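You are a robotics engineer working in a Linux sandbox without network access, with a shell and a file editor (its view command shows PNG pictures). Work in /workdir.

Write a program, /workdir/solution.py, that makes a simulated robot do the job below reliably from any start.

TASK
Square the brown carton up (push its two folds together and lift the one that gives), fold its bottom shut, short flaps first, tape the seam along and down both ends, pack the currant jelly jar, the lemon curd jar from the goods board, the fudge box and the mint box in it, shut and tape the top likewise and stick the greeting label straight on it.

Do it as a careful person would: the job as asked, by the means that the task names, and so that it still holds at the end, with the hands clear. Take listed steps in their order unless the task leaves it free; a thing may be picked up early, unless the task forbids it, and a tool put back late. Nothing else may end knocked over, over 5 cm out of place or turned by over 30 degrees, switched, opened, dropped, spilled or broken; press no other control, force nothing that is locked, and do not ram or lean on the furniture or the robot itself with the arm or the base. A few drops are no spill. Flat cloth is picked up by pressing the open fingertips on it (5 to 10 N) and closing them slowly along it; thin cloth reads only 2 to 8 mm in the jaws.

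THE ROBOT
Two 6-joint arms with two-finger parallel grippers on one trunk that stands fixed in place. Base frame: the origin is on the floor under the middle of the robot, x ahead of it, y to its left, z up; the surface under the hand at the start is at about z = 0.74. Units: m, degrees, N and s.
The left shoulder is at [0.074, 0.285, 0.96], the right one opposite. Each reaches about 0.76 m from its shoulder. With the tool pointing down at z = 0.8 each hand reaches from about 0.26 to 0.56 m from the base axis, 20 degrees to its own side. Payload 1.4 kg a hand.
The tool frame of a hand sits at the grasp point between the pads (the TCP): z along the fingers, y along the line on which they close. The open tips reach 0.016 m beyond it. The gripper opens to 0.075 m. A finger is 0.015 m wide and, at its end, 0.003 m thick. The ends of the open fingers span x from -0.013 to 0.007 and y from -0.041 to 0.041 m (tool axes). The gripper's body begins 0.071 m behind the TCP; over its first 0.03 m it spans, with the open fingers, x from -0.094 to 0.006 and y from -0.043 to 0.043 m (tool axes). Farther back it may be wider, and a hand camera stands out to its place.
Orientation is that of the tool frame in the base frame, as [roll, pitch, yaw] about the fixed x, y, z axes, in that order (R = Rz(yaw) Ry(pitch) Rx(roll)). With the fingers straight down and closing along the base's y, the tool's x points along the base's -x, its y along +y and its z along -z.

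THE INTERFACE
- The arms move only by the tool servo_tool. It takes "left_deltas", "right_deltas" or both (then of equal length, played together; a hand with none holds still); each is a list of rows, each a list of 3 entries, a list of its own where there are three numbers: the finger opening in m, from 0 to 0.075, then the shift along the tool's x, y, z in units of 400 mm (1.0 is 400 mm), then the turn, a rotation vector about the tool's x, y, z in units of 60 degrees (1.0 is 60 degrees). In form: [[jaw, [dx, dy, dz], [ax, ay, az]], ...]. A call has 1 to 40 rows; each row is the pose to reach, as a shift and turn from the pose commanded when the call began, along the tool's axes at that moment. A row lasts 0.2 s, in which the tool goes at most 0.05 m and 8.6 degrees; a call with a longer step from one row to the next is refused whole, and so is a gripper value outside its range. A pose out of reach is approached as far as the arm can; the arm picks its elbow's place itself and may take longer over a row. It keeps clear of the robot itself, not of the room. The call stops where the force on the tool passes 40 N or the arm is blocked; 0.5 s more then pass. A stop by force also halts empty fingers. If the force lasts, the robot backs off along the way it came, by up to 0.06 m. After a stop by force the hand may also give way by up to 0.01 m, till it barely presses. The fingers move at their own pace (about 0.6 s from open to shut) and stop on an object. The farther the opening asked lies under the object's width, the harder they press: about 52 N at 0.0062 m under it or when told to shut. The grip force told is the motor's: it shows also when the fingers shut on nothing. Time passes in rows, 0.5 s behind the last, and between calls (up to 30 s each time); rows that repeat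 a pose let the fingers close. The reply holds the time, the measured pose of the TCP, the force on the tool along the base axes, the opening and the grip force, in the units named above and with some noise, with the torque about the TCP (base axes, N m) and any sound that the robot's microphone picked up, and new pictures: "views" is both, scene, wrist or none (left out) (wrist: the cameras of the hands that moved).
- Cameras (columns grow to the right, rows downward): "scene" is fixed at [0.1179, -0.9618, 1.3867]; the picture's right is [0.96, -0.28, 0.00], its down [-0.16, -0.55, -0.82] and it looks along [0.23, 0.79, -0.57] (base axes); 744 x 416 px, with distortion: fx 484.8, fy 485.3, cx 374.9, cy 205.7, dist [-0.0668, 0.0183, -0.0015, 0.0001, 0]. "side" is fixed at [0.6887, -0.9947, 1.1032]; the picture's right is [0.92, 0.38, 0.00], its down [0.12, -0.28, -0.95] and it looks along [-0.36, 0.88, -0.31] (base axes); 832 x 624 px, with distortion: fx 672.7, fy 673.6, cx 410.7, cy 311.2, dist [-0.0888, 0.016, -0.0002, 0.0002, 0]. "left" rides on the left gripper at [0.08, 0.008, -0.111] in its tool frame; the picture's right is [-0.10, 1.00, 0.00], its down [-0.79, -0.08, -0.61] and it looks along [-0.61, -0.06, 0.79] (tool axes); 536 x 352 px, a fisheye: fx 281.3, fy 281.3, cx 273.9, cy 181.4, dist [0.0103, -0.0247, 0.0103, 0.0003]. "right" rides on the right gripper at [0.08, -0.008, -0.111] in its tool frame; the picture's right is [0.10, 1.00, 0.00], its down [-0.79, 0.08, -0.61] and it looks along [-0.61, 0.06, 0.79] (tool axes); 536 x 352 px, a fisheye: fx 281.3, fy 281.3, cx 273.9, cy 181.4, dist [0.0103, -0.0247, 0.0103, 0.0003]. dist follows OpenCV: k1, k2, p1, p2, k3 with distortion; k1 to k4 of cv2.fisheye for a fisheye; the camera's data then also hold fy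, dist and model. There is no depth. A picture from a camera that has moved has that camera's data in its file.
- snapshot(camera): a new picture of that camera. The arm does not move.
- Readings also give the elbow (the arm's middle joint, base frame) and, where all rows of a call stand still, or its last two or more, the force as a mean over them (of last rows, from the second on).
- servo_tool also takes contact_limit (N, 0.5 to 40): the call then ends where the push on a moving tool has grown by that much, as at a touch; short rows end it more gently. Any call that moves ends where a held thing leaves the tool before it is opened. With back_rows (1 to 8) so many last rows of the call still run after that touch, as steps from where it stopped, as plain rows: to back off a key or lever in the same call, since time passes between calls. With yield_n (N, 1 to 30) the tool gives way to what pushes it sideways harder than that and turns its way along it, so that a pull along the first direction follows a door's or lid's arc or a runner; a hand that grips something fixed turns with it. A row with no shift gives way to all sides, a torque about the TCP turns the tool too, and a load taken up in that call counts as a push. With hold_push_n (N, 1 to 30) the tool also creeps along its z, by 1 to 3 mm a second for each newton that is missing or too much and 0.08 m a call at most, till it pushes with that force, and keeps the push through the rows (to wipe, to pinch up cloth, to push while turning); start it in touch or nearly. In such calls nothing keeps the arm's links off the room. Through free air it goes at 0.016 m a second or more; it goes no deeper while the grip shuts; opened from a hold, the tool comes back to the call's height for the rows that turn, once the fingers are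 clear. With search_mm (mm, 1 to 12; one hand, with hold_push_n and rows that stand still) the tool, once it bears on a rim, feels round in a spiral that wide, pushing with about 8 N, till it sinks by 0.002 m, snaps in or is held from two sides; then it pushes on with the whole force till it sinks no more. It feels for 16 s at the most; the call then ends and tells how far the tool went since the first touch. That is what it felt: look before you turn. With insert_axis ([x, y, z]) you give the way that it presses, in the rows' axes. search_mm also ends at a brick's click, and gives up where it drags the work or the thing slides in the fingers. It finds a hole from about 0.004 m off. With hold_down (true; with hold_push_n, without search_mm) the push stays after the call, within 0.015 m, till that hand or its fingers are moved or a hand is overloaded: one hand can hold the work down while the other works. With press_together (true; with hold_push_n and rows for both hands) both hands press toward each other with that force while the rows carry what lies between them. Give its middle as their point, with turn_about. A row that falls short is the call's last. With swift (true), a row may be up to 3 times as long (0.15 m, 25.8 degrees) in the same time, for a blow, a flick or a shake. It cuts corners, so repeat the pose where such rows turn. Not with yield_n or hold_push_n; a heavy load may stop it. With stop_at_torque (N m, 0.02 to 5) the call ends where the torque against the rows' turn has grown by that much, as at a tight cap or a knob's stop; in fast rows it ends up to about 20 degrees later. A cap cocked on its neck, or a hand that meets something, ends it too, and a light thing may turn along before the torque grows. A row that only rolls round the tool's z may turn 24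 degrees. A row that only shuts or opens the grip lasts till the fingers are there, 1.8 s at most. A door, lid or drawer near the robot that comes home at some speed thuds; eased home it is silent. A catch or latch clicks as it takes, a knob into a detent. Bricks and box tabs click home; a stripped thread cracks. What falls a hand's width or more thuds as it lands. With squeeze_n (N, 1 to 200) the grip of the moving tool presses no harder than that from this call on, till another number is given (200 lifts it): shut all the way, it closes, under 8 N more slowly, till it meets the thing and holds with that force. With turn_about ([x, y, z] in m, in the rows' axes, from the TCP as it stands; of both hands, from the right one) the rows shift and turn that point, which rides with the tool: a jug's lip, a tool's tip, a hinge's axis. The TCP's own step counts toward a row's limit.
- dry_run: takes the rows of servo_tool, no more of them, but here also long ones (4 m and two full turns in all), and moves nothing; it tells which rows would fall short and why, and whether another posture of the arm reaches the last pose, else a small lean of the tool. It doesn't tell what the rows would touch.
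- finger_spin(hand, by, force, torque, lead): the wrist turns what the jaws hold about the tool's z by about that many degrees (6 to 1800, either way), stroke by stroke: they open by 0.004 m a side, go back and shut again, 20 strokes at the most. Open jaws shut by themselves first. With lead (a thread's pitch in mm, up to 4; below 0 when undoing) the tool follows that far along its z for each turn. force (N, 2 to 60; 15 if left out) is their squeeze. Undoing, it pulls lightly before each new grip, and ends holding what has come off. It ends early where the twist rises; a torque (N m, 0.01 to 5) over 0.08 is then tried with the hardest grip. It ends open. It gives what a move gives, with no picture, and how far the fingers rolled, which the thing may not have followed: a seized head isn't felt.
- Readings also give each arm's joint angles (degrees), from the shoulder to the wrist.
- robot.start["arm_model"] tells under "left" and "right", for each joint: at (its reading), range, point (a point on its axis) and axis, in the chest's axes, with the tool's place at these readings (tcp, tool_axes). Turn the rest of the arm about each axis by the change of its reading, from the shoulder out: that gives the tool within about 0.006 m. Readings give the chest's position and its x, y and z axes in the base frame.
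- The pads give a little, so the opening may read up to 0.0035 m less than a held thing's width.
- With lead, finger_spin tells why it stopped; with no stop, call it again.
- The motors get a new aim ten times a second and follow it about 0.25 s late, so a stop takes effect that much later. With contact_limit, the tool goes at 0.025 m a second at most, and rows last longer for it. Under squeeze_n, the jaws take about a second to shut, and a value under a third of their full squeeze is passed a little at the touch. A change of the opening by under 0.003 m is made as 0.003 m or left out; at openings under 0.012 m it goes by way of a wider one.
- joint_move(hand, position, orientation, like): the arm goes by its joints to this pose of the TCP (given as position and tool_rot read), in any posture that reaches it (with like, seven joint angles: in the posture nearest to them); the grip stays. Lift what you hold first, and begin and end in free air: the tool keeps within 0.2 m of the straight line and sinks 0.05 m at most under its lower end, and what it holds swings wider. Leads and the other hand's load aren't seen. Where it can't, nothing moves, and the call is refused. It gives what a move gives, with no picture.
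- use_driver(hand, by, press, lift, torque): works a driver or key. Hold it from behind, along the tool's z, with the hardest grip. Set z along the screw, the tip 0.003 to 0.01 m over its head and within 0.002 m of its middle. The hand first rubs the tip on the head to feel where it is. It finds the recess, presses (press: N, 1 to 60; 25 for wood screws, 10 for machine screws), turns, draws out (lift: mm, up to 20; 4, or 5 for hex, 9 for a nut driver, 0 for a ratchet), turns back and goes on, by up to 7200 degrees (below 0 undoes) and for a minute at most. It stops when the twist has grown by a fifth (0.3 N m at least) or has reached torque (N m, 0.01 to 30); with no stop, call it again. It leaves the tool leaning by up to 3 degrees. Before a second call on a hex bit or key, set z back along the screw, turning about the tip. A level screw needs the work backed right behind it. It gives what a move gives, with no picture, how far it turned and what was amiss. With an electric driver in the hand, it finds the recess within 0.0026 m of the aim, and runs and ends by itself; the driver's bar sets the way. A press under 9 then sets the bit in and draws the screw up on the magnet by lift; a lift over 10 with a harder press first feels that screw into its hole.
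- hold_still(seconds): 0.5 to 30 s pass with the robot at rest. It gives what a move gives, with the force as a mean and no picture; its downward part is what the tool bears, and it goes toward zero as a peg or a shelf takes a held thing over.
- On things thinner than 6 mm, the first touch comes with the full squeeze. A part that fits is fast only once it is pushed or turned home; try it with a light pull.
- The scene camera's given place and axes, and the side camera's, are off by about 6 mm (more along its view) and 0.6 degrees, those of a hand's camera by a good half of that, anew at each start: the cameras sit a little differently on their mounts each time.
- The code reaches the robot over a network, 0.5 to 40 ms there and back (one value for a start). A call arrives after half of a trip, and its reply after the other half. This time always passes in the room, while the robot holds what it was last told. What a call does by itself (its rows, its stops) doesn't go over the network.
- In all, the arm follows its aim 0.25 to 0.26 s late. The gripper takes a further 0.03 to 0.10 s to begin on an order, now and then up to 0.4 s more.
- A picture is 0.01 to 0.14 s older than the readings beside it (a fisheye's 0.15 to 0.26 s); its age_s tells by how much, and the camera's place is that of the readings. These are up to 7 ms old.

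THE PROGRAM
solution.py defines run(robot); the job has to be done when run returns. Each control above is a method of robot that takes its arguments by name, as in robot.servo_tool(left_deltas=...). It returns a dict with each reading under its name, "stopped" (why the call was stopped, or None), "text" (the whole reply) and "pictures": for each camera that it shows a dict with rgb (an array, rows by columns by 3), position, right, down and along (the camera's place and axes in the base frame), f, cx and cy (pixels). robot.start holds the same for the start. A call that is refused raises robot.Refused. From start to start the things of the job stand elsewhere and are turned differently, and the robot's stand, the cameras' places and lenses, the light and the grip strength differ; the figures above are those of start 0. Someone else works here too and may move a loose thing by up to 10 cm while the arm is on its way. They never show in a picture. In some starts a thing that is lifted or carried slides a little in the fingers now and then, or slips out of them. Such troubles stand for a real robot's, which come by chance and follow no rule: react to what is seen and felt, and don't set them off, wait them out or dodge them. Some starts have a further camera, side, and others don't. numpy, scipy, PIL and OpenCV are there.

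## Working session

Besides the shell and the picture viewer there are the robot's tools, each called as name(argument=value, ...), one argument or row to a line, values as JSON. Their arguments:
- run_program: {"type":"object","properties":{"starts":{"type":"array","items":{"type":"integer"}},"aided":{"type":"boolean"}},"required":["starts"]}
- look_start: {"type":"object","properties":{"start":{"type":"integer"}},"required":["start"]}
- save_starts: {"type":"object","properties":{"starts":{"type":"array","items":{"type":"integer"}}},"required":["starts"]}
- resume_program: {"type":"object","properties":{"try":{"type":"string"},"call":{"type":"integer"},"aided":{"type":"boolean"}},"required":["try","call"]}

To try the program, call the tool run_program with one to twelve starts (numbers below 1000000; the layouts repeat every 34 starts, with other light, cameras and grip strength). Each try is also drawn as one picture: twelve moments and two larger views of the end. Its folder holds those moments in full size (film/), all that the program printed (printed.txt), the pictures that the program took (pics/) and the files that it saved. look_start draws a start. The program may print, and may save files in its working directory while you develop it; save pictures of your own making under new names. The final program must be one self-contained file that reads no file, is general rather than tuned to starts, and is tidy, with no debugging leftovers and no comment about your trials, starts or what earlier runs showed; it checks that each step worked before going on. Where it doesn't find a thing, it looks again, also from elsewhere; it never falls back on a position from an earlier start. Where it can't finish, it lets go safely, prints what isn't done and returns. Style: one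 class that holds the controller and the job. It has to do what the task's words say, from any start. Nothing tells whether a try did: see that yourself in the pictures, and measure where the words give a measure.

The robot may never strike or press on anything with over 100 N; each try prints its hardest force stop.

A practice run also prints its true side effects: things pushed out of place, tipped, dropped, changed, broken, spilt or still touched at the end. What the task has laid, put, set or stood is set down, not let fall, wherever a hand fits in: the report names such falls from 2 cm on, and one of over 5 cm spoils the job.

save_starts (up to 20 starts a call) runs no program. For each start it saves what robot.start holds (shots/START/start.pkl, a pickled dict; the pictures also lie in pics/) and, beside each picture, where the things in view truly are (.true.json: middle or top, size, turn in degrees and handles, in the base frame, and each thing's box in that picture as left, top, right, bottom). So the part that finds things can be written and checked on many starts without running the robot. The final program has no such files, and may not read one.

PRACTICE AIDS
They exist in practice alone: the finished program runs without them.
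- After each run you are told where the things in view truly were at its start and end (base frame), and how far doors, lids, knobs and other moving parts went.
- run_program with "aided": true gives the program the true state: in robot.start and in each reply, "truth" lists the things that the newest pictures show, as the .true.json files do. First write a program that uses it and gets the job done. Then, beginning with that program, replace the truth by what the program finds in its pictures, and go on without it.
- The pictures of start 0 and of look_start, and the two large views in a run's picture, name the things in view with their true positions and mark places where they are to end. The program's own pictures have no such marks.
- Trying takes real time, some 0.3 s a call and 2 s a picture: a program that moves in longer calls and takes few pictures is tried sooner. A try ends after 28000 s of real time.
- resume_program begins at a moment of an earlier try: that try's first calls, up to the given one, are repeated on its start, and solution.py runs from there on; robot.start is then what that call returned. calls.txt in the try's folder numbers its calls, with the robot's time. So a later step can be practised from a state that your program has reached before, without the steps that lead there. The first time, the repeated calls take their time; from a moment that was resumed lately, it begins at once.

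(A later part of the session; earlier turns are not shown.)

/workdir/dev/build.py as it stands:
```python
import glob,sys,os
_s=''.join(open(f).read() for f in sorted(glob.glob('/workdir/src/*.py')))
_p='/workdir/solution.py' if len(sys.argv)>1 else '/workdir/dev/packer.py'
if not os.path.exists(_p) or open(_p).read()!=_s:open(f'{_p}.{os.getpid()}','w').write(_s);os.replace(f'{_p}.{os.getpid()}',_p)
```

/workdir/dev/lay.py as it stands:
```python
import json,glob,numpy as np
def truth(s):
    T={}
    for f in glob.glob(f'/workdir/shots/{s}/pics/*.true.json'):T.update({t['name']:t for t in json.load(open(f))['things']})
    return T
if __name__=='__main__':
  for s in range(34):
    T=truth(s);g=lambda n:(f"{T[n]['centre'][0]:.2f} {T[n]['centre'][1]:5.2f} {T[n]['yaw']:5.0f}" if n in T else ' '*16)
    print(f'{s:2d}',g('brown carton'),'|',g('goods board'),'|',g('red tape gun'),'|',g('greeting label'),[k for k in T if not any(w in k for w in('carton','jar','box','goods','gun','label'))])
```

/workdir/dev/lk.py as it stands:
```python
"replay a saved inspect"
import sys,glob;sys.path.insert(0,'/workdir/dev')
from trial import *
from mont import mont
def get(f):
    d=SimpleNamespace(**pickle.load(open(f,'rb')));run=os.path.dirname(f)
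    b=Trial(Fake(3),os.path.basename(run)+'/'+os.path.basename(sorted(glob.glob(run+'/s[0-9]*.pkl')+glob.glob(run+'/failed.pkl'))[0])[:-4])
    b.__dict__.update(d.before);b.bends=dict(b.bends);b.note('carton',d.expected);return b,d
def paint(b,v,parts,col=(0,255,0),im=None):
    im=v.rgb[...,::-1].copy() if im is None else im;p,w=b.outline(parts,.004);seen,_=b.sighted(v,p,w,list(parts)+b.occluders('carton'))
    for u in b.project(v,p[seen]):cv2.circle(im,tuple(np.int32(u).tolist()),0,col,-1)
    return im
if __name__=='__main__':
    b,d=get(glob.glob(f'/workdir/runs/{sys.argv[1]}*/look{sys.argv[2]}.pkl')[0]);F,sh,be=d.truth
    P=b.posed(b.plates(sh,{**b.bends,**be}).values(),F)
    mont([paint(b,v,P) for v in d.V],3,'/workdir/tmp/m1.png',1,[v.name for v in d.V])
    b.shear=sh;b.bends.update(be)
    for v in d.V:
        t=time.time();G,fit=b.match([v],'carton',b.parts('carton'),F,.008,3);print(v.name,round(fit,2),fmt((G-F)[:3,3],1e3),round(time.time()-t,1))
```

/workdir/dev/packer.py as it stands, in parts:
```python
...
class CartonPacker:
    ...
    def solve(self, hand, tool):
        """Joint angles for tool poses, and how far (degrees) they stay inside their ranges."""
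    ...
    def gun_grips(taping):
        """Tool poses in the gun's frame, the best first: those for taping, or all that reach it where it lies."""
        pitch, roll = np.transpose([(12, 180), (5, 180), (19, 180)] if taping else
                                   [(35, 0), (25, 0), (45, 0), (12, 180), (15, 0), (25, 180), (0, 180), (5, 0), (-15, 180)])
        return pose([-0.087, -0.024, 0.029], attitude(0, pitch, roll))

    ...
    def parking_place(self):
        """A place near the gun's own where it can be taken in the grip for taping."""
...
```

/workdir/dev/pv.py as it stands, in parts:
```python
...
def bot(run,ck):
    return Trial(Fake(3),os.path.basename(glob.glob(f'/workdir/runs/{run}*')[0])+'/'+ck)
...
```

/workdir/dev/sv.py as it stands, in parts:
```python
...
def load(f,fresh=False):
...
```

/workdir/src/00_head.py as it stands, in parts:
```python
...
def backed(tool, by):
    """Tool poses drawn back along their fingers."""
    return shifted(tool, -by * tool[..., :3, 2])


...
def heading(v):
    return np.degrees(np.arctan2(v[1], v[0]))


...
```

```bash
cd /workdir && for r in 081_start36 082_start39 082_start42 082_start43; do echo "== $r"; grep -B4 -A1 "left the tool" runs/$r/log.txt | cut -c1-190; done; head -5 runs/082_start43/calls.txt | cut -c1-200; cat dev/exp.py | head -60
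```

```text
== 081_start36
[176] 440s take_gun:1755 r[293 -623 790] e[0 -0 -4] o28/4 r0 w21.8 
[177] 444s tack:1830 l[405 -123 1002] e[-4 -3 3] o9/1 r0 w74.9 
[180] 450s tack:1832 l[408 -120 945] e[-1 0 5] o58/10 r1 w74.9 
[181] 452s tack:1834 l[408 -123 925] e[-1 -3 4] o83/15 r1 w26.0 
   [182] stopped in row 6 (right hand): the held thing left the tool; the commanded pose is now the measured one []
[184] 456s TROUBLE taping its bottom Unfinished('the tape gun has slipped out of the right hand') ['<lambda>:2184', 'tape:1905', 'tack:1839', 'go:609', 'sweep:598', 'play:66', 'play:491', 's
--
[254] 622s take_gun:1755 r[367 -655 793] e[1 1 -1] o26/3 r0 w21.8 
[255] 627s tack:1830 l[397 -141 999] e[0 -1 -1] o5/0 r0 w74.9 
[256] 629s tack:1832 l[396 -140 940] e[-1 -0 1] o55/10 r0 w74.9 
[257] 631s tack:1834 l[396 -141 926] e[-1 -1 4] o84/15 r1 w26.3 
   [258] stopped in row 7 (right hand): the held thing left the tool; the commanded pose is now the measured one ['heard: thud']
[260] 636s TROUBLE taping its bottom Unfinished('the tape gun has slipped out of the right hand') ['<lambda>:2184', 'tape:1905', 'tack:1839', 'go:609', 'sweep:598', 'play:66', 'play:491', 's
== 082_start39
[92] 188s crease:1632 r[495 -252 912] e[-1 -2 -2] o27/6 r0 w2.5 
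[93] 191s crease:1633 r[495 -250 913] e[-0 0 -1] o45/10 r1 w2.5 
[94] 193s crease:1638 r[431 -245 944] e[-1 -2 -2] o30/6 r1 w30.1 
[95] 198s crease:1639 r[471 -264 930] e[39 -21 42] o76/15 r13 w31.0 
   [97] stopped in row 6 (right hand): the held thing left the tool; the commanded pose is now the measured one []
[99] 216s crease:1642 r[432 -241 944] e[0 -0 0] o1/0 r0 w28.5 STOP None
--
[245] 573s unsteady:1821 l[377 -89 920] e[-1 -0 0] o1/0 r0 w0.0 
[246] 574s unsteady:1822 l[397 -71 941] e[0 -0 1] o3/1 r0 w0.0 
[247] 577s lay_tape:1908 r[315 -68 962] e[-0 3 2] o27/4 r1 w21.7 
[248] 580s rest:651 l[359 447 963] e[-0 2 -2] o3/0 r0 w0.0 
   [249] stopped in row 33 (right hand): the held thing left the tool; the commanded pose is now the measured one []
[251] 592s TROUBLE taping its bottom Unfinished('the tape gun has slipped out of the right hand') ['<lambda>:2205', 'tape:1929', 'put_down:1776', 'go:617', 'sweep:606', 'play:66', 'play:499'
== 082_start42
[388] 925s confirm fudge box 1 fit 1.13 moved[1 1] err[-6 2] 0
[389] 926s grasp:1525 l[350 123 780] e[1 0 1] o5/1 r0 w74.8 
[390] 929s grasp:1527 l[349 124 779] e[-0 1 -0] o4/1 r0 w49.8 
[391] 930s pack:2112 l[349 123 809] e[-1 -0 0] o8/1 r0 w50.4 
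   [392] stopped in row 1 (left hand): the held thing left the tool; the commanded pose is now the measured one []
[394] 934s TROUBLE packing the fudge box Unfinished('the fudge box has slipped out of the left hand') ['<lambda>:2207', 'pack:2114', 'put_down:1776', 'go:617', 'sweep:606', 'play:66', 'play:
--
[768] 1815s reach_for:1182 r[294 -565 812] e[-1 2 -1] o4/1 r0 w49.9 
[770] 1817s confirm tape gun 1 fit 1.06 moved[-1 -0] err[-6 3] 1
[771] 1819s grasp:1525 r[304 -560 754] e[-0 2 0] o5/1 r0 w49.9 
[772] 1820s grasp:1527 r[305 -561 755] e[1 1 0] o5/1 r0 w21.7 
   [773] stopped in row 5 (right hand): the held thing left the tool; the commanded pose is now the measured one []
[775] 1824s TROUBLE taping its top Unfinished('the tape gun has slipped out of the right hand') ['<lambda>:2209', 'tape:1923', 'take_gun:1767', 'line:587', 'play:66', 'play:499', 'send:525',
== 082_start43
[298] 708s confirm tape gun 1 fit 0.95 moved[-2 3] err[-2 0] 1
[299] 710s grasp:1525 r[241 -672 756] e[-1 1 2] o7/1 r0 w50.5 
[300] 711s grasp:1527 r[242 -672 754] e[0 1 -0] o5/1 r0 w21.7 
[301] 713s take_gun:1767 r[243 -672 794] e[1 0 -1] o26/5 r0 w21.7 
   [302] stopped in row 6 (right hand): the held thing left the tool; the commanded pose is now the measured one []
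[304] 718s TROUBLE taping its bottom Unfinished('the tape gun has slipped out of the right hand') ['<lambda>:2205', 'tape:1927', 'lay_tape:1883', 'go:617', 'sweep:606', 'play:66', 'play:499'
--
[326] 763s reach_for:1182 r[256 -700 814] e[-0 -0 1] o4/0 r0 w49.9 
[327] 763s confirm tape gun 1 fit 0.93 moved[0 -0] err[-3 1] 1
[328] 765s grasp:1525 r[267 -695 755] e[-1 -1 0] o7/1 r0 w49.9 
[329] 766s grasp:1527 r[268 -695 755] e[-0 -1 0] o7/1 r0 w21.7 
   [330] stopped in row 5 (right hand): the held thing left the tool; the commanded pose is now the measured one []
[332] 769s TROUBLE taping its bottom Unfinished('the tape gun has slipped out of the right hand') ['<lambda>:2205', 'tape:1923', 'take_gun:1767', 'line:587', 'play:66', 'play:499', 'send:525
--
[405] 933s confirm tape gun 1 fit 0.47 moved[-3 -1] err[13 7] -0
[406] 935s grasp:1525 r[283 -704 756] e[-1 -0 2] o8/1 r0 w50.2 
[407] 937s grasp:1527 r[283 -704 754] e[-1 -0 -0] o6/1 r0 w22.0 
[408] 938s take_gun:1767 r[286 -703 794] e[2 0 -0] o27/4 r1 w22.0 
   [409] stopped in row 6 (right hand): the held thing left the tool; the commanded pose is now the measured one []
[411] 944s TROUBLE taping its bottom Unfinished('the tape gun has slipped out of the right hand') ['<lambda>:2205', 'tape:1927', 'lay_tape:1883', 'go:617', 'sweep:606', 'play:66', 'play:499'
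1 3.9 s servo_tool
2 6.7 s servo_tool
3 8.0 s servo_tool
4 8.0 s snapshot
5 8.0 s snapshot
"development harness: logs calls, checkpoints state, prints truth"
import os,sys,pickle,subprocess
exec(open('/workdir/dev/build.py').read().replace('len(sys.argv)>1','False'))
from packer import *
np.set_printoptions(precision=4,suppress=True,linewidth=170)
HZ=dict(front=.051,back=.051,left=.047,right=.047)
CACHE={}
class Proxy:
    def __init__(s,robot,n=0): s.r=robot;s.start=robot.start;s.Refused=getattr(robot,'Refused',Exception);s.n=n;s.truth={}
    def __getattr__(s,k):
        if k.startswith('__'):raise AttributeError(k)
        def f(**kw):
            r=getattr(s.r,k)(**kw);s.n+=1
            if r.get('truth'):s.truth={t['name']:t for t in r['truth']}
            ex=[l for l in r['text'].split('\n') if l and not l.startswith(('time','left_','right_','chest','left joints allow','right joints allow','truth','taken','stops so far','stopped in'))]
            if ex or r['stopped']:print(f'   [{s.n}]',r['stopped'],ex,file=open('log.txt','a'))
            return r
        return f
class Fake:
    def __init__(s,n): s.start=pickle.load(open(f'/workdir/shots/{n}/start.pkl','rb'))
class X(CartonPacker):
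    def __init__(s,robot,ck=None):
        super().__init__(Proxy(robot))
        if ck:
            d=pickle.load(open('/workdir/runs/'+ck+'.pkl','rb'));s.robot.n=d.pop('n');s.robot.truth=d.pop('truth',{});s.__dict__.update(d)
            for o in s.obstacles.values():o.__dict__.setdefault('seamless',())
        else:
            s.robot.truth={t['name']:t for t in robot.start.get('truth',[])}
    def ck(s,name):
        d={k:v for k,v in s.__dict__.items() if k not in('robot','box')};d['n']=s.robot.n;d['truth']=s.robot.truth
        pickle.dump(d,open(name+'.pkl','wb'));print('CK',name,'call',s.robot.n,'t',s.reply['time'])
    def rep(s,tag='',hs=HANDS):
        o=f"[{s.robot.n}] {s.reply['time']:.0f}s {tag}"
        for h in hs:
            T=s.tool(h);A=s.aimed(h);t=place(T,[0,0,TIP])
            o+=f" |{h[0]} tip{t.round(3)} e{((t-place(A,[0,0,TIP]))*1000).round(0)} r{np.degrees(rotvec(T[:3,:3]@A[:3,:3].T)).round(0)} F{np.round(s.reply[h+'_ft_force'])} w{s.width(h)*1000:.1f}"
        print(o.replace('. ',' ').replace('.]',']').replace('  ',' ').replace('  ',' '))
    def state(s,c='scene'):
        v=s.snap(c);o=''
        for n,t in sorted(s.robot.truth.items()):
            if n=='brown carton':o=f"C{t['centre']} yaw{t['yaw']} tilt{t['tilt']} "+o
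            elif 'now' in t:o+=' '+''.join(w[0] if w!='back' else 'K' for w in n.split()[2:])+f"={t['now']:.0f}"
            elif 'gun' in n:o+=f" gun{t['centre']} {t['yaw']} {t['tilt']}"
        print('     ',o);return v
```

```bash
cd /workdir && cat src/50_fit.py && grep -n "def " src/30_cam.py src/10_kin.py | cut -c1-150
```

```text
    # ------------------------------------------------------------------ matching shapes to pictures

    @staticmethod
    def tones(rgb):
        """Redness, blueness and lightness of colours, on a log scale."""
        return np.log(rgb.astype(np.float32) + 10) @ np.float32([[1, 0, 0], [-1, -1, 1], [0, 1, 0]])

    def slopes(self, rgb):
        """Colour gradients as complex numbers (down the rows + i along them), in units of the picture's grain."""
        tones = cv2.GaussianBlur(self.tones(rgb) * np.float32([1.5, 1.5, 1]), (0, 0), 0.9)
        slopes = cv2.Sobel(tones, -1, 0, 1) + np.complex64(1j) * cv2.Sobel(tones, -1, 1, 0)
        return slopes / (2 * np.median(np.linalg.norm(slopes[::3, ::3], axis=-1)) + 0.004)

    @staticmethod
    def edge_field(slopes, floor=1.0):
        """Strength and doubled direction of the edges, much the same for faint and for strong ones."""
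        field = (slopes ** 2).sum(-1) / (cv2.GaussianBlur((np.abs(slopes) ** 2).sum(-1), (0, 0), 2.5) + floor)
        field = np.dstack([field.real, field.imag]).astype(np.float32)
        return field - cv2.GaussianBlur(field, (0, 0), 8)

    @staticmethod
    def outline(parts, spacing=0.006):
        """Points and directions along the edges of boxes and the upper rims of round parts."""
        points, ways = [], []
        for part in parts:
            half = part.half
            if part.rounding:
                axes = spin(2, np.linspace(0, 360, int(9 * half[0] / spacing) + 6, endpoint=False))
                lines = [(axes @ (half * [1, 0, 1]), axes[..., 1])]
            else:
                lines = []
                for axis, signs in itertools.product(np.flatnonzero(half > 0.005), [(1, 1), (1, -1), (-1, 1), (-1, -1)]):
                    count, way = int(2 * half[axis] / spacing), np.eye(3)[axis]
                    along = ((np.arange(count) + 0.5) * 2 / count - 1)[:, None] * way
                    if axis or signs[1] not in part.seamless:
                        lines.append((half * (np.insert(signs, axis, 0) + along), np.tile(way, (count, 1))))
            points += [place(part.frame, line) for line, _ in lines]
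            ways += [way @ part.frame[:3, :3].T for _, way in lines]
        return np.vstack(points), np.vstack(ways)

    @staticmethod
    def in_sight(eye, points, solids):
        """Which points have no solid between them and the eye."""
        free = np.ones(len(points), bool)
        for solid in solids:
            start = (points - solid.frame[:3, 3]) @ solid.frame[:3, :3]
            way = (eye - points) @ solid.frame[:3, :3] + 1e-12
            half = solid.half - 0.0002 - np.array([0.3, 0.3, 0]) * solid.rounding
            times = np.array([(-half - start) / way, (half - start) / way])
            enter, leave = times.min(0).max(1), times.max(0).min(1)
            free &= (enter > leave) | (leave < 0) | (enter > 1)
        return free

    def sighted(self, view, points, ways, solids):
        """Which edge points a picture shows, and the doubled direction across each edge there."""
        uv = self.project(view, points)
        along = (self.project(view, points + 0.001 * ways) - uv) @ [1j, 1]
        seen = self.resample(view, points[None])[1][0] & self.in_sight(view.frame[:3, 3], points, solids)
        seen &= np.abs(along) * np.linalg.norm(points - view.frame[:3, 3], axis=1) > 0.0003 * view.focal[0]
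        across = -(along[seen] / np.abs(along[seen])) ** 2
        return seen, np.c_[across.real, across.imag]

    def support(self, view, points, across, blur=0.0):
        """How well edge points [option, point] lie on a picture's edges, blurred by so many metres."""
        if not view.fields:
            view.fields[0] = self.edge_field(self.slopes(view.rgb))
        width = round(blur * view.focal[0] / np.linalg.norm(points[0].mean(0) - view.frame[:3, 3]))
        if width not in view.fields:
            view.fields[width] = cv2.GaussianBlur(view.fields[0], (0, 0), width) * np.hypot(1, width / 1.3)
        values, seen = self.resample(view, points, view.fields[width])
        return (values * across).sum(-1) * seen

    def occluders(self, name):
        return [box for key, box in self.obstacles.items() if not key.startswith((name, "table", "leaflet"))]

    def match(self, views, name, parts, frame, reach=0.012, turn=6.0, finest=0.0015, plane=np.eye(3)):
        """Slide and turn a shape in a plane until its edges lie on the pictures': its frame and how well it fits."""
        steps = np.array(list(itertools.product(range(-3, 4), range(-3, 4), range(-3, 4) if turn else [0]))) / 3
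        while True:
            local, ways = self.outline(parts, 0.006 if reach < 0.006 else 0.012)
            frames = pose(frame[:3, 3] + steps * [reach, reach, 0] @ plane.T,
                          plane @ spin(2, steps[:, 2] * turn) @ plane.T @ frame[:3, :3])
            solids = self.posed(parts, frame) + self.occluders(name)
            total, count = np.zeros(len(steps)), 0
            for view in views:
                seen, across = self.sighted(view, place(frame, local), ways @ frame[:3, :3].T, solids)
                if seen.any():
                    total += self.support(view, place(frames, local[seen]), across, reach / 4).sum(1)
                    count += seen.sum()
            frame = frames[np.argmax(total - 1e-6 * np.abs(steps).sum(1))]
            if reach < finest:
                return frame, total.max() / (count + 0.1 * len(local))
            reach, turn = reach / 2.5, turn / 2.5

    @staticmethod
    def posed(parts, frame):
        return [block(frame @ part.frame, 2 * part.half, part.rounding, part.seamless) for part in parts]

    def level_field(self, views, points):
        """The edges that all pictures agree on at a level grid of points."""
        total, weights = 0, 0.5
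        for view in views:
            rgb, seen = self.resample(view, points)
            steep = unit(view.frame[:3, 3] - points)[..., 2]
            weight = cv2.erode(np.float32(seen * np.clip(3 * steep - 1, 0, 1)), np.ones((5, 5)))[..., None]
            if weight.any():
                tones = cv2.GaussianBlur(self.tones(rgb) * np.float32([1.5, 1.5, 1]), (0, 0), 0.7)
                slopes = cv2.Sobel(tones, -1, 0, 1) + np.complex64(1j) * cv2.Sobel(tones, -1, 1, 0)
                total = total + weight * slopes / np.hypot(np.linalg.norm(slopes, axis=-1, keepdims=True), 0.15)
                weights = weights + weight
        return self.edge_field(total / weights + np.zeros(points.shape), 0.03)

    def likely_places(self, views, parts, frame, reach, turns):
        """Frames within reach of a given one at which a shape's top outline is seen, the likeliest first."""
        points, ways = self.outline(self.posed(parts, frame), 0.002)
        top = (points[:, 2] > points[:, 2].max() - 0.013) & (np.abs(ways[:, 2]) < 0.2)
        top &= self.in_sight(frame[:3, 3] + 50 * UP, points, self.posed(parts, frame))
        level, points, ways = points[top, 2].mean(), (points[top] - frame[:3, 3]) @ [1, 1j, 0], ways[top] @ [1, 1j, 0]
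        step = max(0.002, np.abs(points).max() / 65)
        half = int(np.abs(points).max() / step) + 3
        far = np.broadcast_to(reach, 2) + half * step
        grid = self.grid(pose(np.r_[frame[:2, 3], level]), (-far[0], far[0]), (-far[1], far[1]), step)
        field = cv2.GaussianBlur(self.level_field(views, grid), (0, 0), 0.8)
        angles = np.arange(-turns, turns + 0.01, 2.5 * np.degrees(1 / half))
        scores = []
        for turn in np.exp(1j * np.radians(angles)):
            at, across = points * turn / step + half * (1 + 1j), -(ways * turn) ** 2 / len(points)
            pattern = np.zeros((2 * half + 1, 2 * half + 1, 2), np.float32)
            np.add.at(pattern, (np.rint(at.real).astype(int), np.rint(at.imag).astype(int)), np.c_[across.real, across.imag])
            scores.append(cv2.matchTemplate(field, pattern, cv2.TM_CCORR))
        best, which = np.max(scores, 0), np.argmax(scores, 0)
        peaks = sorted(zip(*np.nonzero(best >= cv2.dilate(best, np.ones((9, 9))))), key=lambda at: -best[at])[:25]
        return [(pose(np.r_[grid[i + half, j + half, :2], frame[2, 3]], spin(2, angles[which[i, j]]) @ frame[:3, :3]),
                 best[i, j]) for i, j in peaks]

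    def hue_share(self, views, frame, hues):
        """For those in view of some points (in a frame) that should each have a hue: the share of pictures that agree."""
        shares = []
        for hue, point in hues:
            points, agree = self.grid(pose(place(frame, point)), (-0.005, 0.006), (-0.005, 0.006), 0.005), [[0] * 3]
            for view in views:
                rgb, seen = self.resample(view, points)
                agree.append((self.tones(rgb[seen]) - self.wood[view.name]) @ HUES[hue] > 1)
            shares += [np.concatenate(agree).mean()] * (sum(map(len, agree)) > 3)
        return shares or [0.0 if hues else 1.0]
src/30_cam.py:3:    def view(self, name, picture):
src/30_cam.py:18:    def located(self, view):
src/30_cam.py:26:    def snap(self, name):
src/30_cam.py:30:    def project(view, points):
src/30_cam.py:47:    def rays(view, pixels):
src/30_cam.py:54:    def on_level(self, view, pixels, z):
src/30_cam.py:59:    def unhidden(self, view):
src/30_cam.py:77:    def resample(self, view, points, image=None):
src/30_cam.py:88:    def grid(frame, x_range, y_range, step):
src/10_kin.py:3:    def chain(self, hand, q):
src/10_kin.py:10:        def link(length, angle):
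src/10_kin.py:24:    def forward(self, hand, q):
src/10_kin.py:27:    def solve(self, hand, tool):
src/10_kin.py:49:    def jacobian(self, hand, q):
src/10_kin.py:53:    def read_pose(self, hand):
src/10_kin.py:57:    def joints(self, hand):
src/10_kin.py:62:    def give(self, hand, q):
src/10_kin.py:71:    def burden(self, hand, q):
src/10_kin.py:79:    def tool(self, hand):
src/10_kin.py:83:    def aimed(self, hand):
src/10_kin.py:87:    def width(self, hand):
src/10_kin.py:93:    def hand_balls(jaw):
src/10_kin.py:106:    def arm_balls(self, hand, q, jaw=None, skip=0):
src/10_kin.py:124:    def distance(points, box):
src/10_kin.py:130:    def clearance(self, hand, q, jaw=None, skip=0, ignore=(), other=True, extra=()):
src/10_kin.py:137:    def apart(self, hand, centres, radii, other=True):
src/10_kin.py:144:    def fitting(self, tools, solids, jaw, skip=0):
src/10_kin.py:150:    def choose(self, hand, tools, cost=0.0, enough=0.02, **options):
src/10_kin.py:169:    def stance(self, hand, points, axes=STANCES, cost=0.0, enough=0.015, **options):
src/10_kin.py:175:    def route(self, hand, target, **options):
src/10_kin.py:183:        def advance(a, b, room):
src/10_kin.py:191:        def backed_off(q, back, up):
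src/10_kin.py:196:        def searched(room):
src/10_kin.py:212:        def tightened(corners, room):
```

```bash
cd /workdir && cat dev/pv.py; grep -n "def true_frame" -A16 dev/paper.py; python3 - <<'E'
import pickle
d=pickle.load(open('/workdir/runs/082_start43/failed.pkl','rb')) if 0 else None
import sys;sys.path.insert(0,'/workdir/dev')
from pv import *
b=bot('082_start39','failed')
print(b.at['tape gun'][:3,3],heading(b.at['tape gun'][:3,0]),b.gun_home[:3,3],heading(b.gun_home[:3,0]),b.edge)
G=b.gun_grips(False);print(b.solve('right',b.at['tape gun']@G)[1].round(0),b.solve('right',backed(b.at['tape gun']@G,.06))[1].round(0))
P=b.parking_place();print(P[:3,3],heading(P[:3,0]),b.solve('right',P@G)[1].round(0))
d=pickle.load(open('/workdir/runs/082_start43/trouble411.pkl','rb'));print(d['truth'].get('red tape gun'))
E
grep -n "tape gun\|take_gun\|put_down" runs/082_start39/log.txt | head -20 | cut -c1-160
```

```text
"calibrated views from a run's saved pictures"
import sys,glob,json;sys.path.insert(0,'/workdir/dev')
from lk import *
def bot(run,ck):
    return Trial(Fake(3),os.path.basename(glob.glob(f'/workdir/runs/{run}*')[0])+'/'+ck)
def pview(b,run,n,jaw=.075):
    d=glob.glob(f'/workdir/runs/{run}*')[0];f=glob.glob(f'{d}/pics/{n:03d}_*.png')[0];h=f[:-4].split('_')[-1];j=json.load(open(f[:-3]+'json'))
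    st=pickle.load(open(f"/workdir/shots/{d.split('start')[-1]}/start.pkl",'rb'));p0=st['pictures'][h]
    G=lambda p:pose(p['position'],Rotation.from_matrix(np.array([p['right'],p['down'],p['along']]).T).as_matrix())
    m0=inverse(pose(st[h+'_position'],Rotation.from_euler('xyz',st[h+'_tool_rot'],degrees=True).as_matrix()))@G(p0)
    T=G(j)@inverse(m0);b.reply=dict(b.reply);b.reply[h+'_position']=T[:3,3];b.reply[h+'_tool_rot']=Rotation.from_matrix(T[:3,:3]).as_euler('xyz',degrees=True);b.reply[h+'_width']=jaw
    return b.view(h,{**p0,**{k:j[k] for k in('position','right','down','along')},'rgb':cv2.imread(f)[...,::-1].copy()})
7:def true_frame(T,name):
8-    t=T[TN.get(name,name)];F=pose(t['centre'],spin(2,t['yaw']))
9-    F=F@{'tape gun':pose([.0333,.007,0]),'label':pose(matrix=spin(2,90)),'carton':pose([.075,0,0],spin(0,-90))}.get(name,np.eye(4))
10-    F[2,3]=.748 if name in GOODS else .7461 if name=='carton' else .74;return F
11-class Dry(Fake):
12-    class Refused(Exception):pass
13-    def __init__(s,n):
14-        super().__init__(n);s.r=dict(s.start);s.r['stopped']=None;s.r['text']=''
15-    def servo_tool(s,**k):
16-        s.r=dict(s.r)
17-        for h in HANDS:
18-            rows=k.get(h+'_deltas')
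19-            if not rows:continue
20-            T=pose(s.r[h+'_position'],Rotation.from_euler('xyz',s.r[h+'_tool_rot'],degrees=True).as_matrix())@pose(np.array(rows[-1][1])*.4,rotation(np.radians(rows[-1][2])*60))
21-            s.r[h+'_position']=T[:3,3];s.r[h+'_tool_rot']=Rotation.from_matrix(T[:3,:3]).as_euler('xyz',degrees=True);s.r[h+'_width']=rows[-1][0];n=len(rows)
22-        s.r['time']+=n*.2+.5;return s.r
23-    def snapshot(s,camera):return s.r
[ 0.5104 -0.589   0.74  ] 80.584838100642 [ 0.5142 -0.5127  0.74  ] -2.26381817038369 0.21847744353575
[-209. -163. -262. -194. -121. -252. -144.  -84.  -86.] [-261. -203. -328. -220. -151. -292. -159. -104.  -89.]
[ 0.32  -0.589  0.74 ] 16.971586384885736 [28. 32. 22. 31. 37. 31. 26. 41. 19.]
{'name': 'red tape gun', 'centre': [0.36, -0.712, 0.769], 'size': [0.307, 0.125, 0.058], 'yaw': 40.0, 'tilt': 0, 'foot_top_z': [0.74, 0.798], 'handles': [[0.299, -0.786, 0.769]]}
12:[29] 36s confirm tape gun 20 fit 1.03 moved[0 -2] err[3 4] 0
160:[191] 460s confirm tape gun 1 fit 0.83 moved[1 -1] err[4 3] 1
163:[194] 466s take_gun:1767 r[437 -534 795] e[2 -0 -1] o40/7 r0 w21.7 
164:[195] 468s put_down:1776 r[259 -565 787] e[-1 2 1] o12/4 r0 w21.7 
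165:[196] 470s put_down:1778 r[260 -568 760] e[1 -1 1] o11/4 r1 w21.7 
166:[197] 471s put_down:1780 r[261 -568 758] e[1 -0 1] o8/1 r1 w21.7 
170:[201] 480s confirm tape gun 1 fit 1.08 moved[0 -1] err[5 2] -1
173:[204] 484s take_gun:1767 r[256 -571 794] e[1 -1 -0] o19/4 r0 w21.7 
229:[251] 592s TROUBLE taping its bottom Unfinished('the tape gun has slipped out of the right hand') ['<lambda>:2205', 'tape:1929', 'put_down:1776', 'go:617', 
317:[345] 786s put_down:1776 l[264 73 814] e[-1 1 -0] o5/1 r0 w53.3 
318:[346] 787s put_down:1778 l[265 72 786] e[0 -0 -0] o1/0 r0 w53.3 
319:[347] 788s put_down:1780 l[265 73 785] e[-0 1 1] o7/1 r0 w53.3 
349:[380] 850s put_down:1776 l[313 43 798] e[-0 1 -2] o5/2 r1 w49.6 
350:[381] 852s put_down:1778 l[313 43 772] e[-0 0 0] o3/0 r0 w49.6 
351:[382] 853s put_down:1780 l[313 43 772] e[-0 0 2] o9/1 r0 w49.6 
382:[418] 928s put_down:1776 l[292 54 796] e[0 0 -3] o6/1 r0 w49.6 
383:[419] 929s put_down:1778 l[291 54 771] e[-1 0 -0] o3/0 r0 w49.6 
384:[420] 930s put_down:1780 l[290 55 769] e[-1 1 -1] o6/1 r0 w49.6 
475:[518] 1196s confirm tape gun 1 fit 0.03 NO err[-59 72] -31
477:[520] 1198s confirm tape gun 1 fit 0.07 NO err[-59 72] -31
```

```bash
cd /workdir && cat src/80_pack.py src/82_label.py && sed -n 57,226p src/10_kin.py
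```

```text
    # ------------------------------------------------------------------ packing

    def plan_taking(self, name, hand, frames, pitch=0, costs=0.0):
        """A hand's best grip from above on one of the goods, at the best of some frames."""
        jar, along = name.endswith("jar"), SLOTS[name][-1] * (hand == "right")
        grips = (pose(matrix=spin(2, np.arange(0, 360, 15 if jar else 180)))
                 @ pose([0, -along, 0.059 if jar else 0.044], spin(2, 90) @ attitude(0, pitch)))
        tools = (np.array(frames)[:, None] @ grips).reshape(-1, 4, 4)
        best, worth = self.choose(hand, np.stack([backed(tools, 0.06), tools, shifted(tools, 0.03 * UP)], 1),
                                  np.repeat(costs + np.zeros(len(frames)), len(grips)), 0.008, jaw=OPEN,
                                  ignore=[name, "goods board"], other=False)
        return SimpleNamespace(hand=hand, frame=frames[best // len(grips)], grip=grips[best % len(grips)], worth=worth)

    def plan_packing(self, name):
        """The right hand takes the thing upright if it can; else the left hand moves it to where it can."""
        plan = self.plan_taking(name, "right", [self.at[name]])
        if plan.worth > -0.002:
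            return plan
        x, y, yaw = options(np.arange(max(self.edge + 0.045, 0.26), 0.53, 0.015), np.arange(-0.26, 0.13, 0.015),
                            [0] if name.endswith("jar") else [70, 95, 120])
        spots = np.c_[x, y, 0 * x + TABLE]
        board = self.distance(spots + 0.004 * UP, block(self.at["goods board"], [0.18, 0.18, 1]))
        spots[:, 2] += BOARD * (board < 0)
        room = np.minimum(self.room((spots + 0.03 * UP)[:, None], (name, "goods board")) - 0.035, np.abs(board) + 0.012 * (board < 0))
        costs = 0.3 * np.maximum(np.hypot(x - 0.06, y + 0.3) - 0.43, 0) + np.maximum(0.045 - room, 0) - 0.01 * y
        order = np.argsort(costs)[:80]
        spots = pose(spots[order], spin(2, yaw[order]))
        costs = costs[order] - [max(self.plan_taking(name, "right", [spot]).worth, -0.05) for spot in spots]
        plans = []
        for pitch in (10, 0, 20, 30, 40):
            take, put = self.plan_taking(name, "left", [self.at[name]], pitch), self.plan_taking(name, "left", spots, pitch, costs)
            plans.append(SimpleNamespace(hand="left", grip=take.grip, frame=put.frame @ put.grip @ inverse(take.grip),
                                         worth=min(take.worth, put.worth, self.plan_taking(name, "right", [put.frame]).worth)))
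        return max(plans, key=lambda plan: plan.worth)

    def plan_slot(self, name):
        """The right hand's poses over the carton and down in it; the wrist turns from the slot only as its joints need."""
        x, y, yaw, lean, _ = SLOTS[name]
        carton, turns = self.at["carton"], np.arange(-24, 25, 3)
        tool = carton @ pose([x, y, 0], spin(2, yaw + 180) @ spin(0, -lean) @ DOWN)
        foot = place(tool @ self.load["right"].frame, lattice([-0.025, 0.025], [0], [0]))
        tool = shifted(tool, (TABLE + 2 * CARD - foot[:, 2].min()) * UP)
        low = tool @ pose(-WRIST_TO_TCP) @ pose(matrix=spin(2, turns)) @ pose(WRIST_TO_TCP)
        tilt = rotation(-0.22 * unit(np.cross(UP, carton[:3, 3] - self.base["right"])))
        high = pose(low[:, :3, 3] + 0.4 * (carton - low)[:, :3, 3] * [1, 1, 0] + 0.192 * UP, tilt @ aim(-UP, low[:, :3, 0]))
        best, worth = self.choose("right", np.stack([high, shifted(low, 0.09 * UP), low], 1), 0.0004 * np.abs(turns), 0.01,
                                  jaw=0.06, ignore=("carton",) + self.packed, other=False)
        return SimpleNamespace(high=high[best], low=low[best], worth=worth)

    def lower_in(self, name):
        """Set what the right hand bears down in its slot, once the carton is seen to be still in place."""
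        slot, carton, width = self.plan_slot(name), self.at["carton"], self.width("right")
        over = shifted(slot.low, 0.09 * UP)
        self.make_way("right", slot.high)
        self.go("right", slot.high, speed=0.18)
        self.inspect(carton)
        if np.abs(self.at["carton"] - carton)[:2, 3].max() > 0.015:
            raise Unfinished("the carton has been moved")
        self.note("carton", carton)
        self.make_way("right", np.array([over, slot.low]))
        self.line(right=over, speed=0.08)
        self.settle("right")
        self.line(right=shifted(slot.low, 0.012 * UP), speed=0.05)
        self.line(right=shifted(slot.low, -0.003 * UP), speed=0.02, hold=1)
        if self.miss("right")[2] > 0.017:
            self.line(right=[over, slot.high], speed=0.06)
            raise Unfinished(f"the {name} does not go down into the carton")
        frame = slot.low @ self.load["right"].frame
        self.load["right"] = None
        self.grip("right", 0, 2)
        self.grip("right", width + 0.008)
        self.packed += (name,)
        self.line(right=[over, shifted(slot.high, -0.02 * UP)], speed=0.08)
        self.note(name, pose(np.r_[frame[:2, 3], TABLE + 2 * CARD], spin(2, heading(frame[:3, 0]))))

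    def pack(self, name):
        """Put one of the goods into the carton and see that it stands there."""
        jar = name.endswith("jar")
        width, height = (0.053, 0.072) if jar else (0.05, 0.042)
        balls = np.c_[lattice([0], [0] if jar else [-0.01, 0.01], [0.025, height - 0.022]), [0.028] * (4 - 2 * jar)]
        for attempt in range(5):
            if name in self.packed:
                return
            self.bring("top", 0.03, 7)
            plan = self.reach_for(name, lambda: self.feasible(self.plan_packing(name), f"reach the {name}"), OPEN, 0.06)
            hand, tool = plan.hand, self.at[name] @ plan.grip
            if not self.grasp(hand, tool, width, 25, 0.06):
                continue
            self.take(name, hand, inverse(plan.grip), 0.22 if jar else 0.07, balls, (0, 0, height / 2))
            self.line(**{hand: shifted(tool, 0.03 * UP)}, speed=0.08)
            if hand == "left":
                self.put_down(hand, plan.frame, OPEN)
                continue
            self.lower_in(name)
            self.locate(name, "right", 80)
            return self.inspect(self.at["carton"])
        raise Unfinished(f"the {name} cannot be packed")

    # ------------------------------------------------------------------ the label

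    def label_arc(self, angles):
        """Frames of the label, level and along the seam, as the pinched end comes down about the end that is stuck."""
        angles = np.radians(angles)
        shift = np.c_[0.096 - 0.095 * np.cos(angles), 0 * angles - 0.022, 0.095 * np.sin(angles) - 0.0745]
        return self.seam("top") @ pose(matrix=spin(2, 180)) @ pose(shift)

    def plan_label(self):
        """The left hand pinches the end that overhangs the feeder, tilting the sheet about its short axis only."""
        tilt, turn, roll = options([22, 28, 34], np.arange(-50, 51, 10), [1, -1])
        grips = tip_at([-0.039, 0, 0.0745], spin(1, tilt) @ spin(2, turn) @ aim(EX, np.outer(roll, EY)))
        taken = self.at["label"] @ grips
        tools = np.stack([backed(taken, 0.05), taken] + [frame @ grips for frame in self.label_arc([50, 6])], 1)
        best, worth = self.choose("left", tools, 0.00005 * np.abs(turn) + 0.0002 * np.abs(tilt - 28), 0.006, jaw=0.014,
                                  skip=FINGERTIPS, ignore=["label"], other=False)
        return SimpleNamespace(hand="left", grip=grips[best], worth=worth)

    def peel_label(self):
        """Pinch the label's free end and draw it off its feeder."""
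        grip = self.reach_for("label", self.plan_label, 0.03, 0.05).grip
        frame = self.at["label"]
        self.line(left=frame @ grip, speed=0.03)
        self.settle("left")
        self.grip("left", 0, squeeze_n=200)
        self.line(left=frame @ shifted(grip, [-0.03, 0, 0.01]), speed=0.03)
        self.line(left=frame @ shifted(grip, [-0.1, 0, 0.06]), speed=0.05)
        self.take("label", "left", inverse(grip), 0, np.array([(0, 0, 0.05, 0.035), (0.03, 0, 0.02, 0.035)]))

    def dab(self, spot, axes):
        """Press the right fingertips on a spot."""
        self.line(right=[shifted(self.aimed("right"), 0.012 * UP), tip_at(spot + 0.012 * UP, axes)], speed=0.05,
                  push={"right": [0 * UP] * 4})
        self.line(right=tip_at(spot, axes), speed=0.02)
        self.lean(right=-6 * UP)

    def lay_label(self):
        """Lay the label on the top from its hanging end, pin that down, let go and press the rest on."""
        arc = self.label_arc([52, 45, 35, 25, 15, 6]) @ inverse(self.load["left"].frame)
        self.go("left", shifted(arc[0], 0.015 * UP), speed=0.15)
        self.settle("left")
        self.line(left=arc[1:], speed=0.03)
        self.load["left"] = None
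        spots = place(self.label_arc([0])[0], lattice([0.035, 0.005, -0.025, -0.047], [0], [0.0745]))
        axes, _ = self.stance("right", spots[:1], cost=0.01 * STANCES[:, 2, 2], enough=0.02, ignore=["carton"],
                              extra=[block(self.at["carton"], [0.217, 0.157, 0.085])])
        self.go("right", tip_at(spots[0] + 0.02 * UP, axes), 0)
        self.settle("right", within=0.004, tries=1)
        self.dab(spots[0], axes)
        self.jaw["left"] = 0.014
        self.line(left=shifted(arc[-1], 0.007 * UP), hold=3)
        self.line(left=shifted(backed(arc[-1], 0.03), 0.012 * UP), speed=0.03)
        self.line(left=shifted(backed(arc[-1], 0.07), 0.03 * UP), speed=0.05)
        self.rest("left")
        for spot in spots[1:]:
            self.dab(spot, axes)
        self.line(right=shifted(self.aimed("right"), 0.04 * UP), speed=0.05, push={"right": [0 * UP] * 4})

    def stick_label(self):
        """Move the label from its feeder to the carton's top and see that it lies there."""
        self.bring("top", 0.05, 14, True)
        self.rest("right")
        self.peel_label()
        self.lay_label()
        lying, views = self.label_arc([0])[0], []
        for hand in HANDS[::-1] * 2:
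            views.append(self.lookout(hand, place(lying, 0.0745 * UP), 0.28, 70, views))
            if self.confirm(views, "label", lying, 0.02) is not None:
                return
        raise Unfinished("the label is not seen on the carton")
    def joints(self, hand):
        """True joint angles now."""
        read = self.solve(hand, self.stand[hand] @ self.read_pose(hand))[0]
        return read + self.offset[hand] + self.give(hand, read)

    def give(self, hand, q):
        """What the joints yield beyond their motors, to weight and to play."""
        tool, places, turns = self.chain(hand, q)
        weights = [(1.2, (places[1] + places[2]) / 2, 1), (1.0, (places[2] + places[3]) / 2, 2),
                   (0.6, places[4], 3), (0.8, place(tool, [-0.03, 0, -0.1]), 5)]
        torque = sum(-9.81 * mass * np.cross(turns, centre - places)[:, 2] * (np.arange(6) <= last)
                     for mass, centre, last in weights)
        return JOINT_FLEX * (torque - self.burden(hand, q)) - JOINT_PLAY * self.sense[hand]

    def burden(self, hand, q):
        """Joint torques that bear the hand's load and make its push."""
        tool, places, turns = self.chain(hand, q)
        forces = [(self.push[hand], self.bearing[hand])]
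        if self.load[hand] is not None:
            forces.append((9.81 * self.load[hand].mass * UP, self.load[hand].centre))
        return sum(np.cross(turns, place(tool, point) - places) @ force for force, point in forces)

    def tool(self, hand):
        """True tool pose now."""
        return self.forward(hand, self.joints(hand))

    def aimed(self, hand):
        """The tool pose last asked for."""
        return self.forward(hand, self.goal[hand])

    def width(self, hand):
        return self.reply[hand + "_width"]

    # ------------------------------------------------------------------ clearance

    @staticmethod
    def hand_balls(jaw):
        """Balls (x, y, z, radius in tool axes) that cover the gripper; the fingertips come first."""
        finger = [(0, 0.0015, 0.012, 0.003), (-0.004, 0.0015, 0.004, 0.004), (0.002, 0.002, -0.008, 0.004),
                  (-0.018, 0.002, -0.008, 0.004), (0, 0.003, -0.022, 0.006), (-0.015, 0.003, -0.022, 0.006),
                  (-0.031, 0.003, -0.022, 0.006)]
        finger += [(x, 0.009, -0.04, 0.009) for x in (-0.003, -0.025, -0.047)]
        finger += [(x, 0.019, -0.058, 0.01) for x in np.linspace(-0.004, -0.084, 5)]
        balls = [(x, s * (jaw / 2 + y), z, r) for x, y, z, r in finger for s in (-1, 1)]
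        balls += [(x, y, -0.07, 0.012) for x in np.linspace(-0.006, -0.082, 4) for y in (-0.032, 0, 0.032)]
        balls += [(-0.085, 0, -0.097, 0.015)] + [(-0.044, 0, z, 0.031) for z in (-0.1, -0.13, -0.16)]
        balls += [(x, 0, -0.128, 0.009) for x in (0, 0.02, 0.04, 0.06)] + [(0.087, 0, -0.12, 0.02)]
        return np.array(balls)

    def arm_balls(self, hand, q, jaw=None, skip=0):
        """Centres and radii of balls that cover the hand, its load and the arm."""
        tool, places, turns = self.chain(hand, q)
        local = self.hand_balls(self.jaw[hand] if jaw is None else jaw)[skip:]
        if self.load[hand] is not None:
            local = np.vstack([local, self.load[hand].balls])
        centres = place(tool, local[:, :3])
        shoulder, elbow, wrist, centre = (places[..., i, :] for i in range(1, 5))
        motor = -SIDE[hand] * turns[..., 4, :]
        arm = [(centre + 0.045 * motor, 0.036), (centre + 0.068 * motor, 0.035), (wrist, 0.045),
               ((wrist + centre) / 2, 0.035), (0.35 * shoulder + 0.65 * elbow, 0.04)]
        crook = elbow + 0.057 * (wrist - elbow) + 0.231 * np.cross(wrist - elbow, turns[..., 2, :])
        arm += [(elbow + across * turns[..., 2, :], 0.052) for across in (-0.015, 0.015)]
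        arm += [(crook + (wrist - crook) * t, 0.042) for t in (0, 0.17, 0.34, 0.51, 0.68, 0.85)]
        return (np.concatenate([centres, np.stack([p for p, _ in arm], -2)], -2),
                np.r_[local[:, 3], [r for _, r in arm]])

    @staticmethod
    def distance(points, box):
        p = np.abs((points - box.frame[:3, 3]) @ box.frame[:3, :3]) - box.half
        flat = p[..., :2] + box.rounding
        flat = np.linalg.norm(np.maximum(flat, 0), axis=-1) + np.minimum(flat.max(-1), 0) - box.rounding
        return np.hypot(np.maximum(flat, 0), np.maximum(p[..., 2], 0)) + np.minimum(np.maximum(flat, p[..., 2]), 0)

    def clearance(self, hand, q, jaw=None, skip=0, ignore=(), other=True, extra=()):
        """Least distance of an arm from the obstacles and the other arm; skip leaves out the first balls."""
        centres, radii = self.arm_balls(hand, q, jaw, skip)
        boxes = [box for name, box in self.obstacles.items() if not name.startswith(tuple(ignore))] + list(extra)
        gap = np.min([(self.distance(centres, box) - radii).min(-1) for box in boxes], 0)
        return gap if other is False else np.minimum(gap, self.apart(hand, centres, radii, other))

    def apart(self, hand, centres, radii, other=True):
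        """Least distance of an arm's balls from the other arm, as it stands or at given joint angles."""
        theirs, sizes = self.arm_balls(MATE[hand], self.goal[MATE[hand]] if other is True else other, skip=FINGERTIPS)
        big, large = radii > 0.009, sizes > 0.009
        gaps = np.linalg.norm(centres[..., big, None, :] - theirs[..., None, large, :], axis=-1)
        return (gaps - radii[big, None] - sizes[large]).min((-1, -2)) - 0.01

    def fitting(self, tools, solids, jaw, skip=0):
        """Least distance of the gripper alone from some solids."""
        balls = self.hand_balls(jaw)[skip:]
        centres = place(tools, balls[:, :3])
        return np.min([(self.distance(centres, solid) - balls[:, 3]).min(-1) for solid in solids], 0)

    def choose(self, hand, tools, cost=0.0, enough=0.02, **options):
        """Index and worth (m of clearance, roughly) of the best of several pose sequences [option, step]."""
        q, margin = self.solve(hand, tools)
        margin = margin.min(-1)
        jump = np.degrees(np.abs(np.diff(q, axis=1)).max((1, 2), initial=0))
        ease = np.minimum(margin - 10, 0) * 0.0012 - 0.2 * (margin < 1.5) - (jump > 120)
        cost, enough = np.broadcast_to(cost, ease.shape), np.broadcast_to(enough, ease.shape)
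        hope = ease + enough - cost
        order = np.argsort(-hope)
        best, worth = order[0], -np.inf
        for start in range(0, min(len(order), 1200), 30):
            part = order[start:start + 30]
            if hope[part[0]] <= worth:
                break
            total = ease[part] - cost[part] + np.minimum(self.clearance(hand, q[part], **options).min(-1), enough[part])
            if total.max() > worth:
                best, worth = part[np.argmax(total)], total.max()
        return best, worth + cost[best]

    def stance(self, hand, points, axes=STANCES, cost=0.0, enough=0.015, **options):
        """Of several attitudes, the one in which the shut fingertips best reach a row of points, and its worth."""
        tools = np.stack([tip_at(point, axes) for point in points], 1)
        best, worth = self.choose(hand, tools, cost, enough, **{"jaw": 0, "skip": FINGERTIPS, **options})
        return axes[best], worth

    def route(self, hand, target, **options):
        """Joint-space corners of a clear way from the present goal to the target joints."""
        ends = np.array([self.goal[hand], target])
        gaps, tips = self.clearance(hand, ends, **options), self.forward(hand, ends)[:, :3, 3]
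        low = np.minimum(WORKING_RANGE[:, 0] + self.offset[hand] + [0.05, 0.05, 0.35, 0.05, 0.05, 0.05], ends.min(0))
        high = np.maximum(WORKING_RANGE[:, 1] + self.offset[hand] - 0.05, ends.max(0))
        rng = np.random.default_rng(0)

        def advance(a, b, room):
            """How far the straight way from a to b is clear; close to either end less room will do."""
            q = np.linspace(a, b, int(np.abs(b - a).max() / 0.04) + 2)
            away = np.linalg.norm(self.forward(hand, q)[:, None, :3, 3] - tips, axis=-1)
            want = np.minimum(room, (gaps - 0.002 + 0.15 * away).min(1))
            blocked = np.flatnonzero(self.clearance(hand, q, **options) < want)
            return b if not len(blocked) else q[max(blocked[0] - 2, 0)]

        def backed_off(q, back, up):
            tool = self.forward(hand, q)
            moved, margin = self.solve(hand, shifted(tool, up * UP - back * tool[:3, 2]))
            return moved if margin > 1 else q

        def searched(room):
            steps = [(0, 0.04), (0.04, 0), (0.03, 0.08), (0.1, 0), (0.04, 0.15), (0.06, 0.24)]
            trees = [[[q]] + [[q, advance(q, backed_off(q, *step), room)] for step in steps] for q in ends]
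            for first, last in sorted(itertools.product(*trees), key=lambda ways: len(ways[0]) + len(ways[1])):
                if advance(first[-1], last[-1], room) is last[-1]:
                    return first + last[::-1]
            for turn in range(400):
                wish = np.clip(ends[0] + (ends[1] - ends[0]) * rng.uniform(0, 1, 6) + rng.normal(0, 0.5, 6), low, high)
                for tree in trees[::1 if turn % 2 else -1]:
                    way = min(tree, key=lambda way: np.linalg.norm((way[-1] - wish) * [3, 3, 2, 1, 1, 0.6]))
                    wish, aimed = advance(way[-1], wish, room), wish
                    tree.append(way + [wish])
                if wish is aimed:
                    return trees[0][-1] + trees[1][-1][-2::-1]
            return None

        def tightened(corners, room):
            corners = [q for a, b in zip(corners, corners[1:]) for q in np.linspace(a, b, 5)[:-1]] + corners[-1:]
            way = [corners.pop(0)]
            while corners:
                last = next(i for i, q in reversed(list(enumerate(corners))) if i == 0 or advance(way[-1], q, room) is q)
                way, corners = way + [corners[last]], corners[last + 1:]
            return way[::-1]

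        for room in (0.025, 0.012):
            corners = searched(room)
            if corners:
                for turn in range(4):
                    corners = tightened(corners, room)
                return corners
        raise Unfinished(f"the {hand} arm has no clear way")
```

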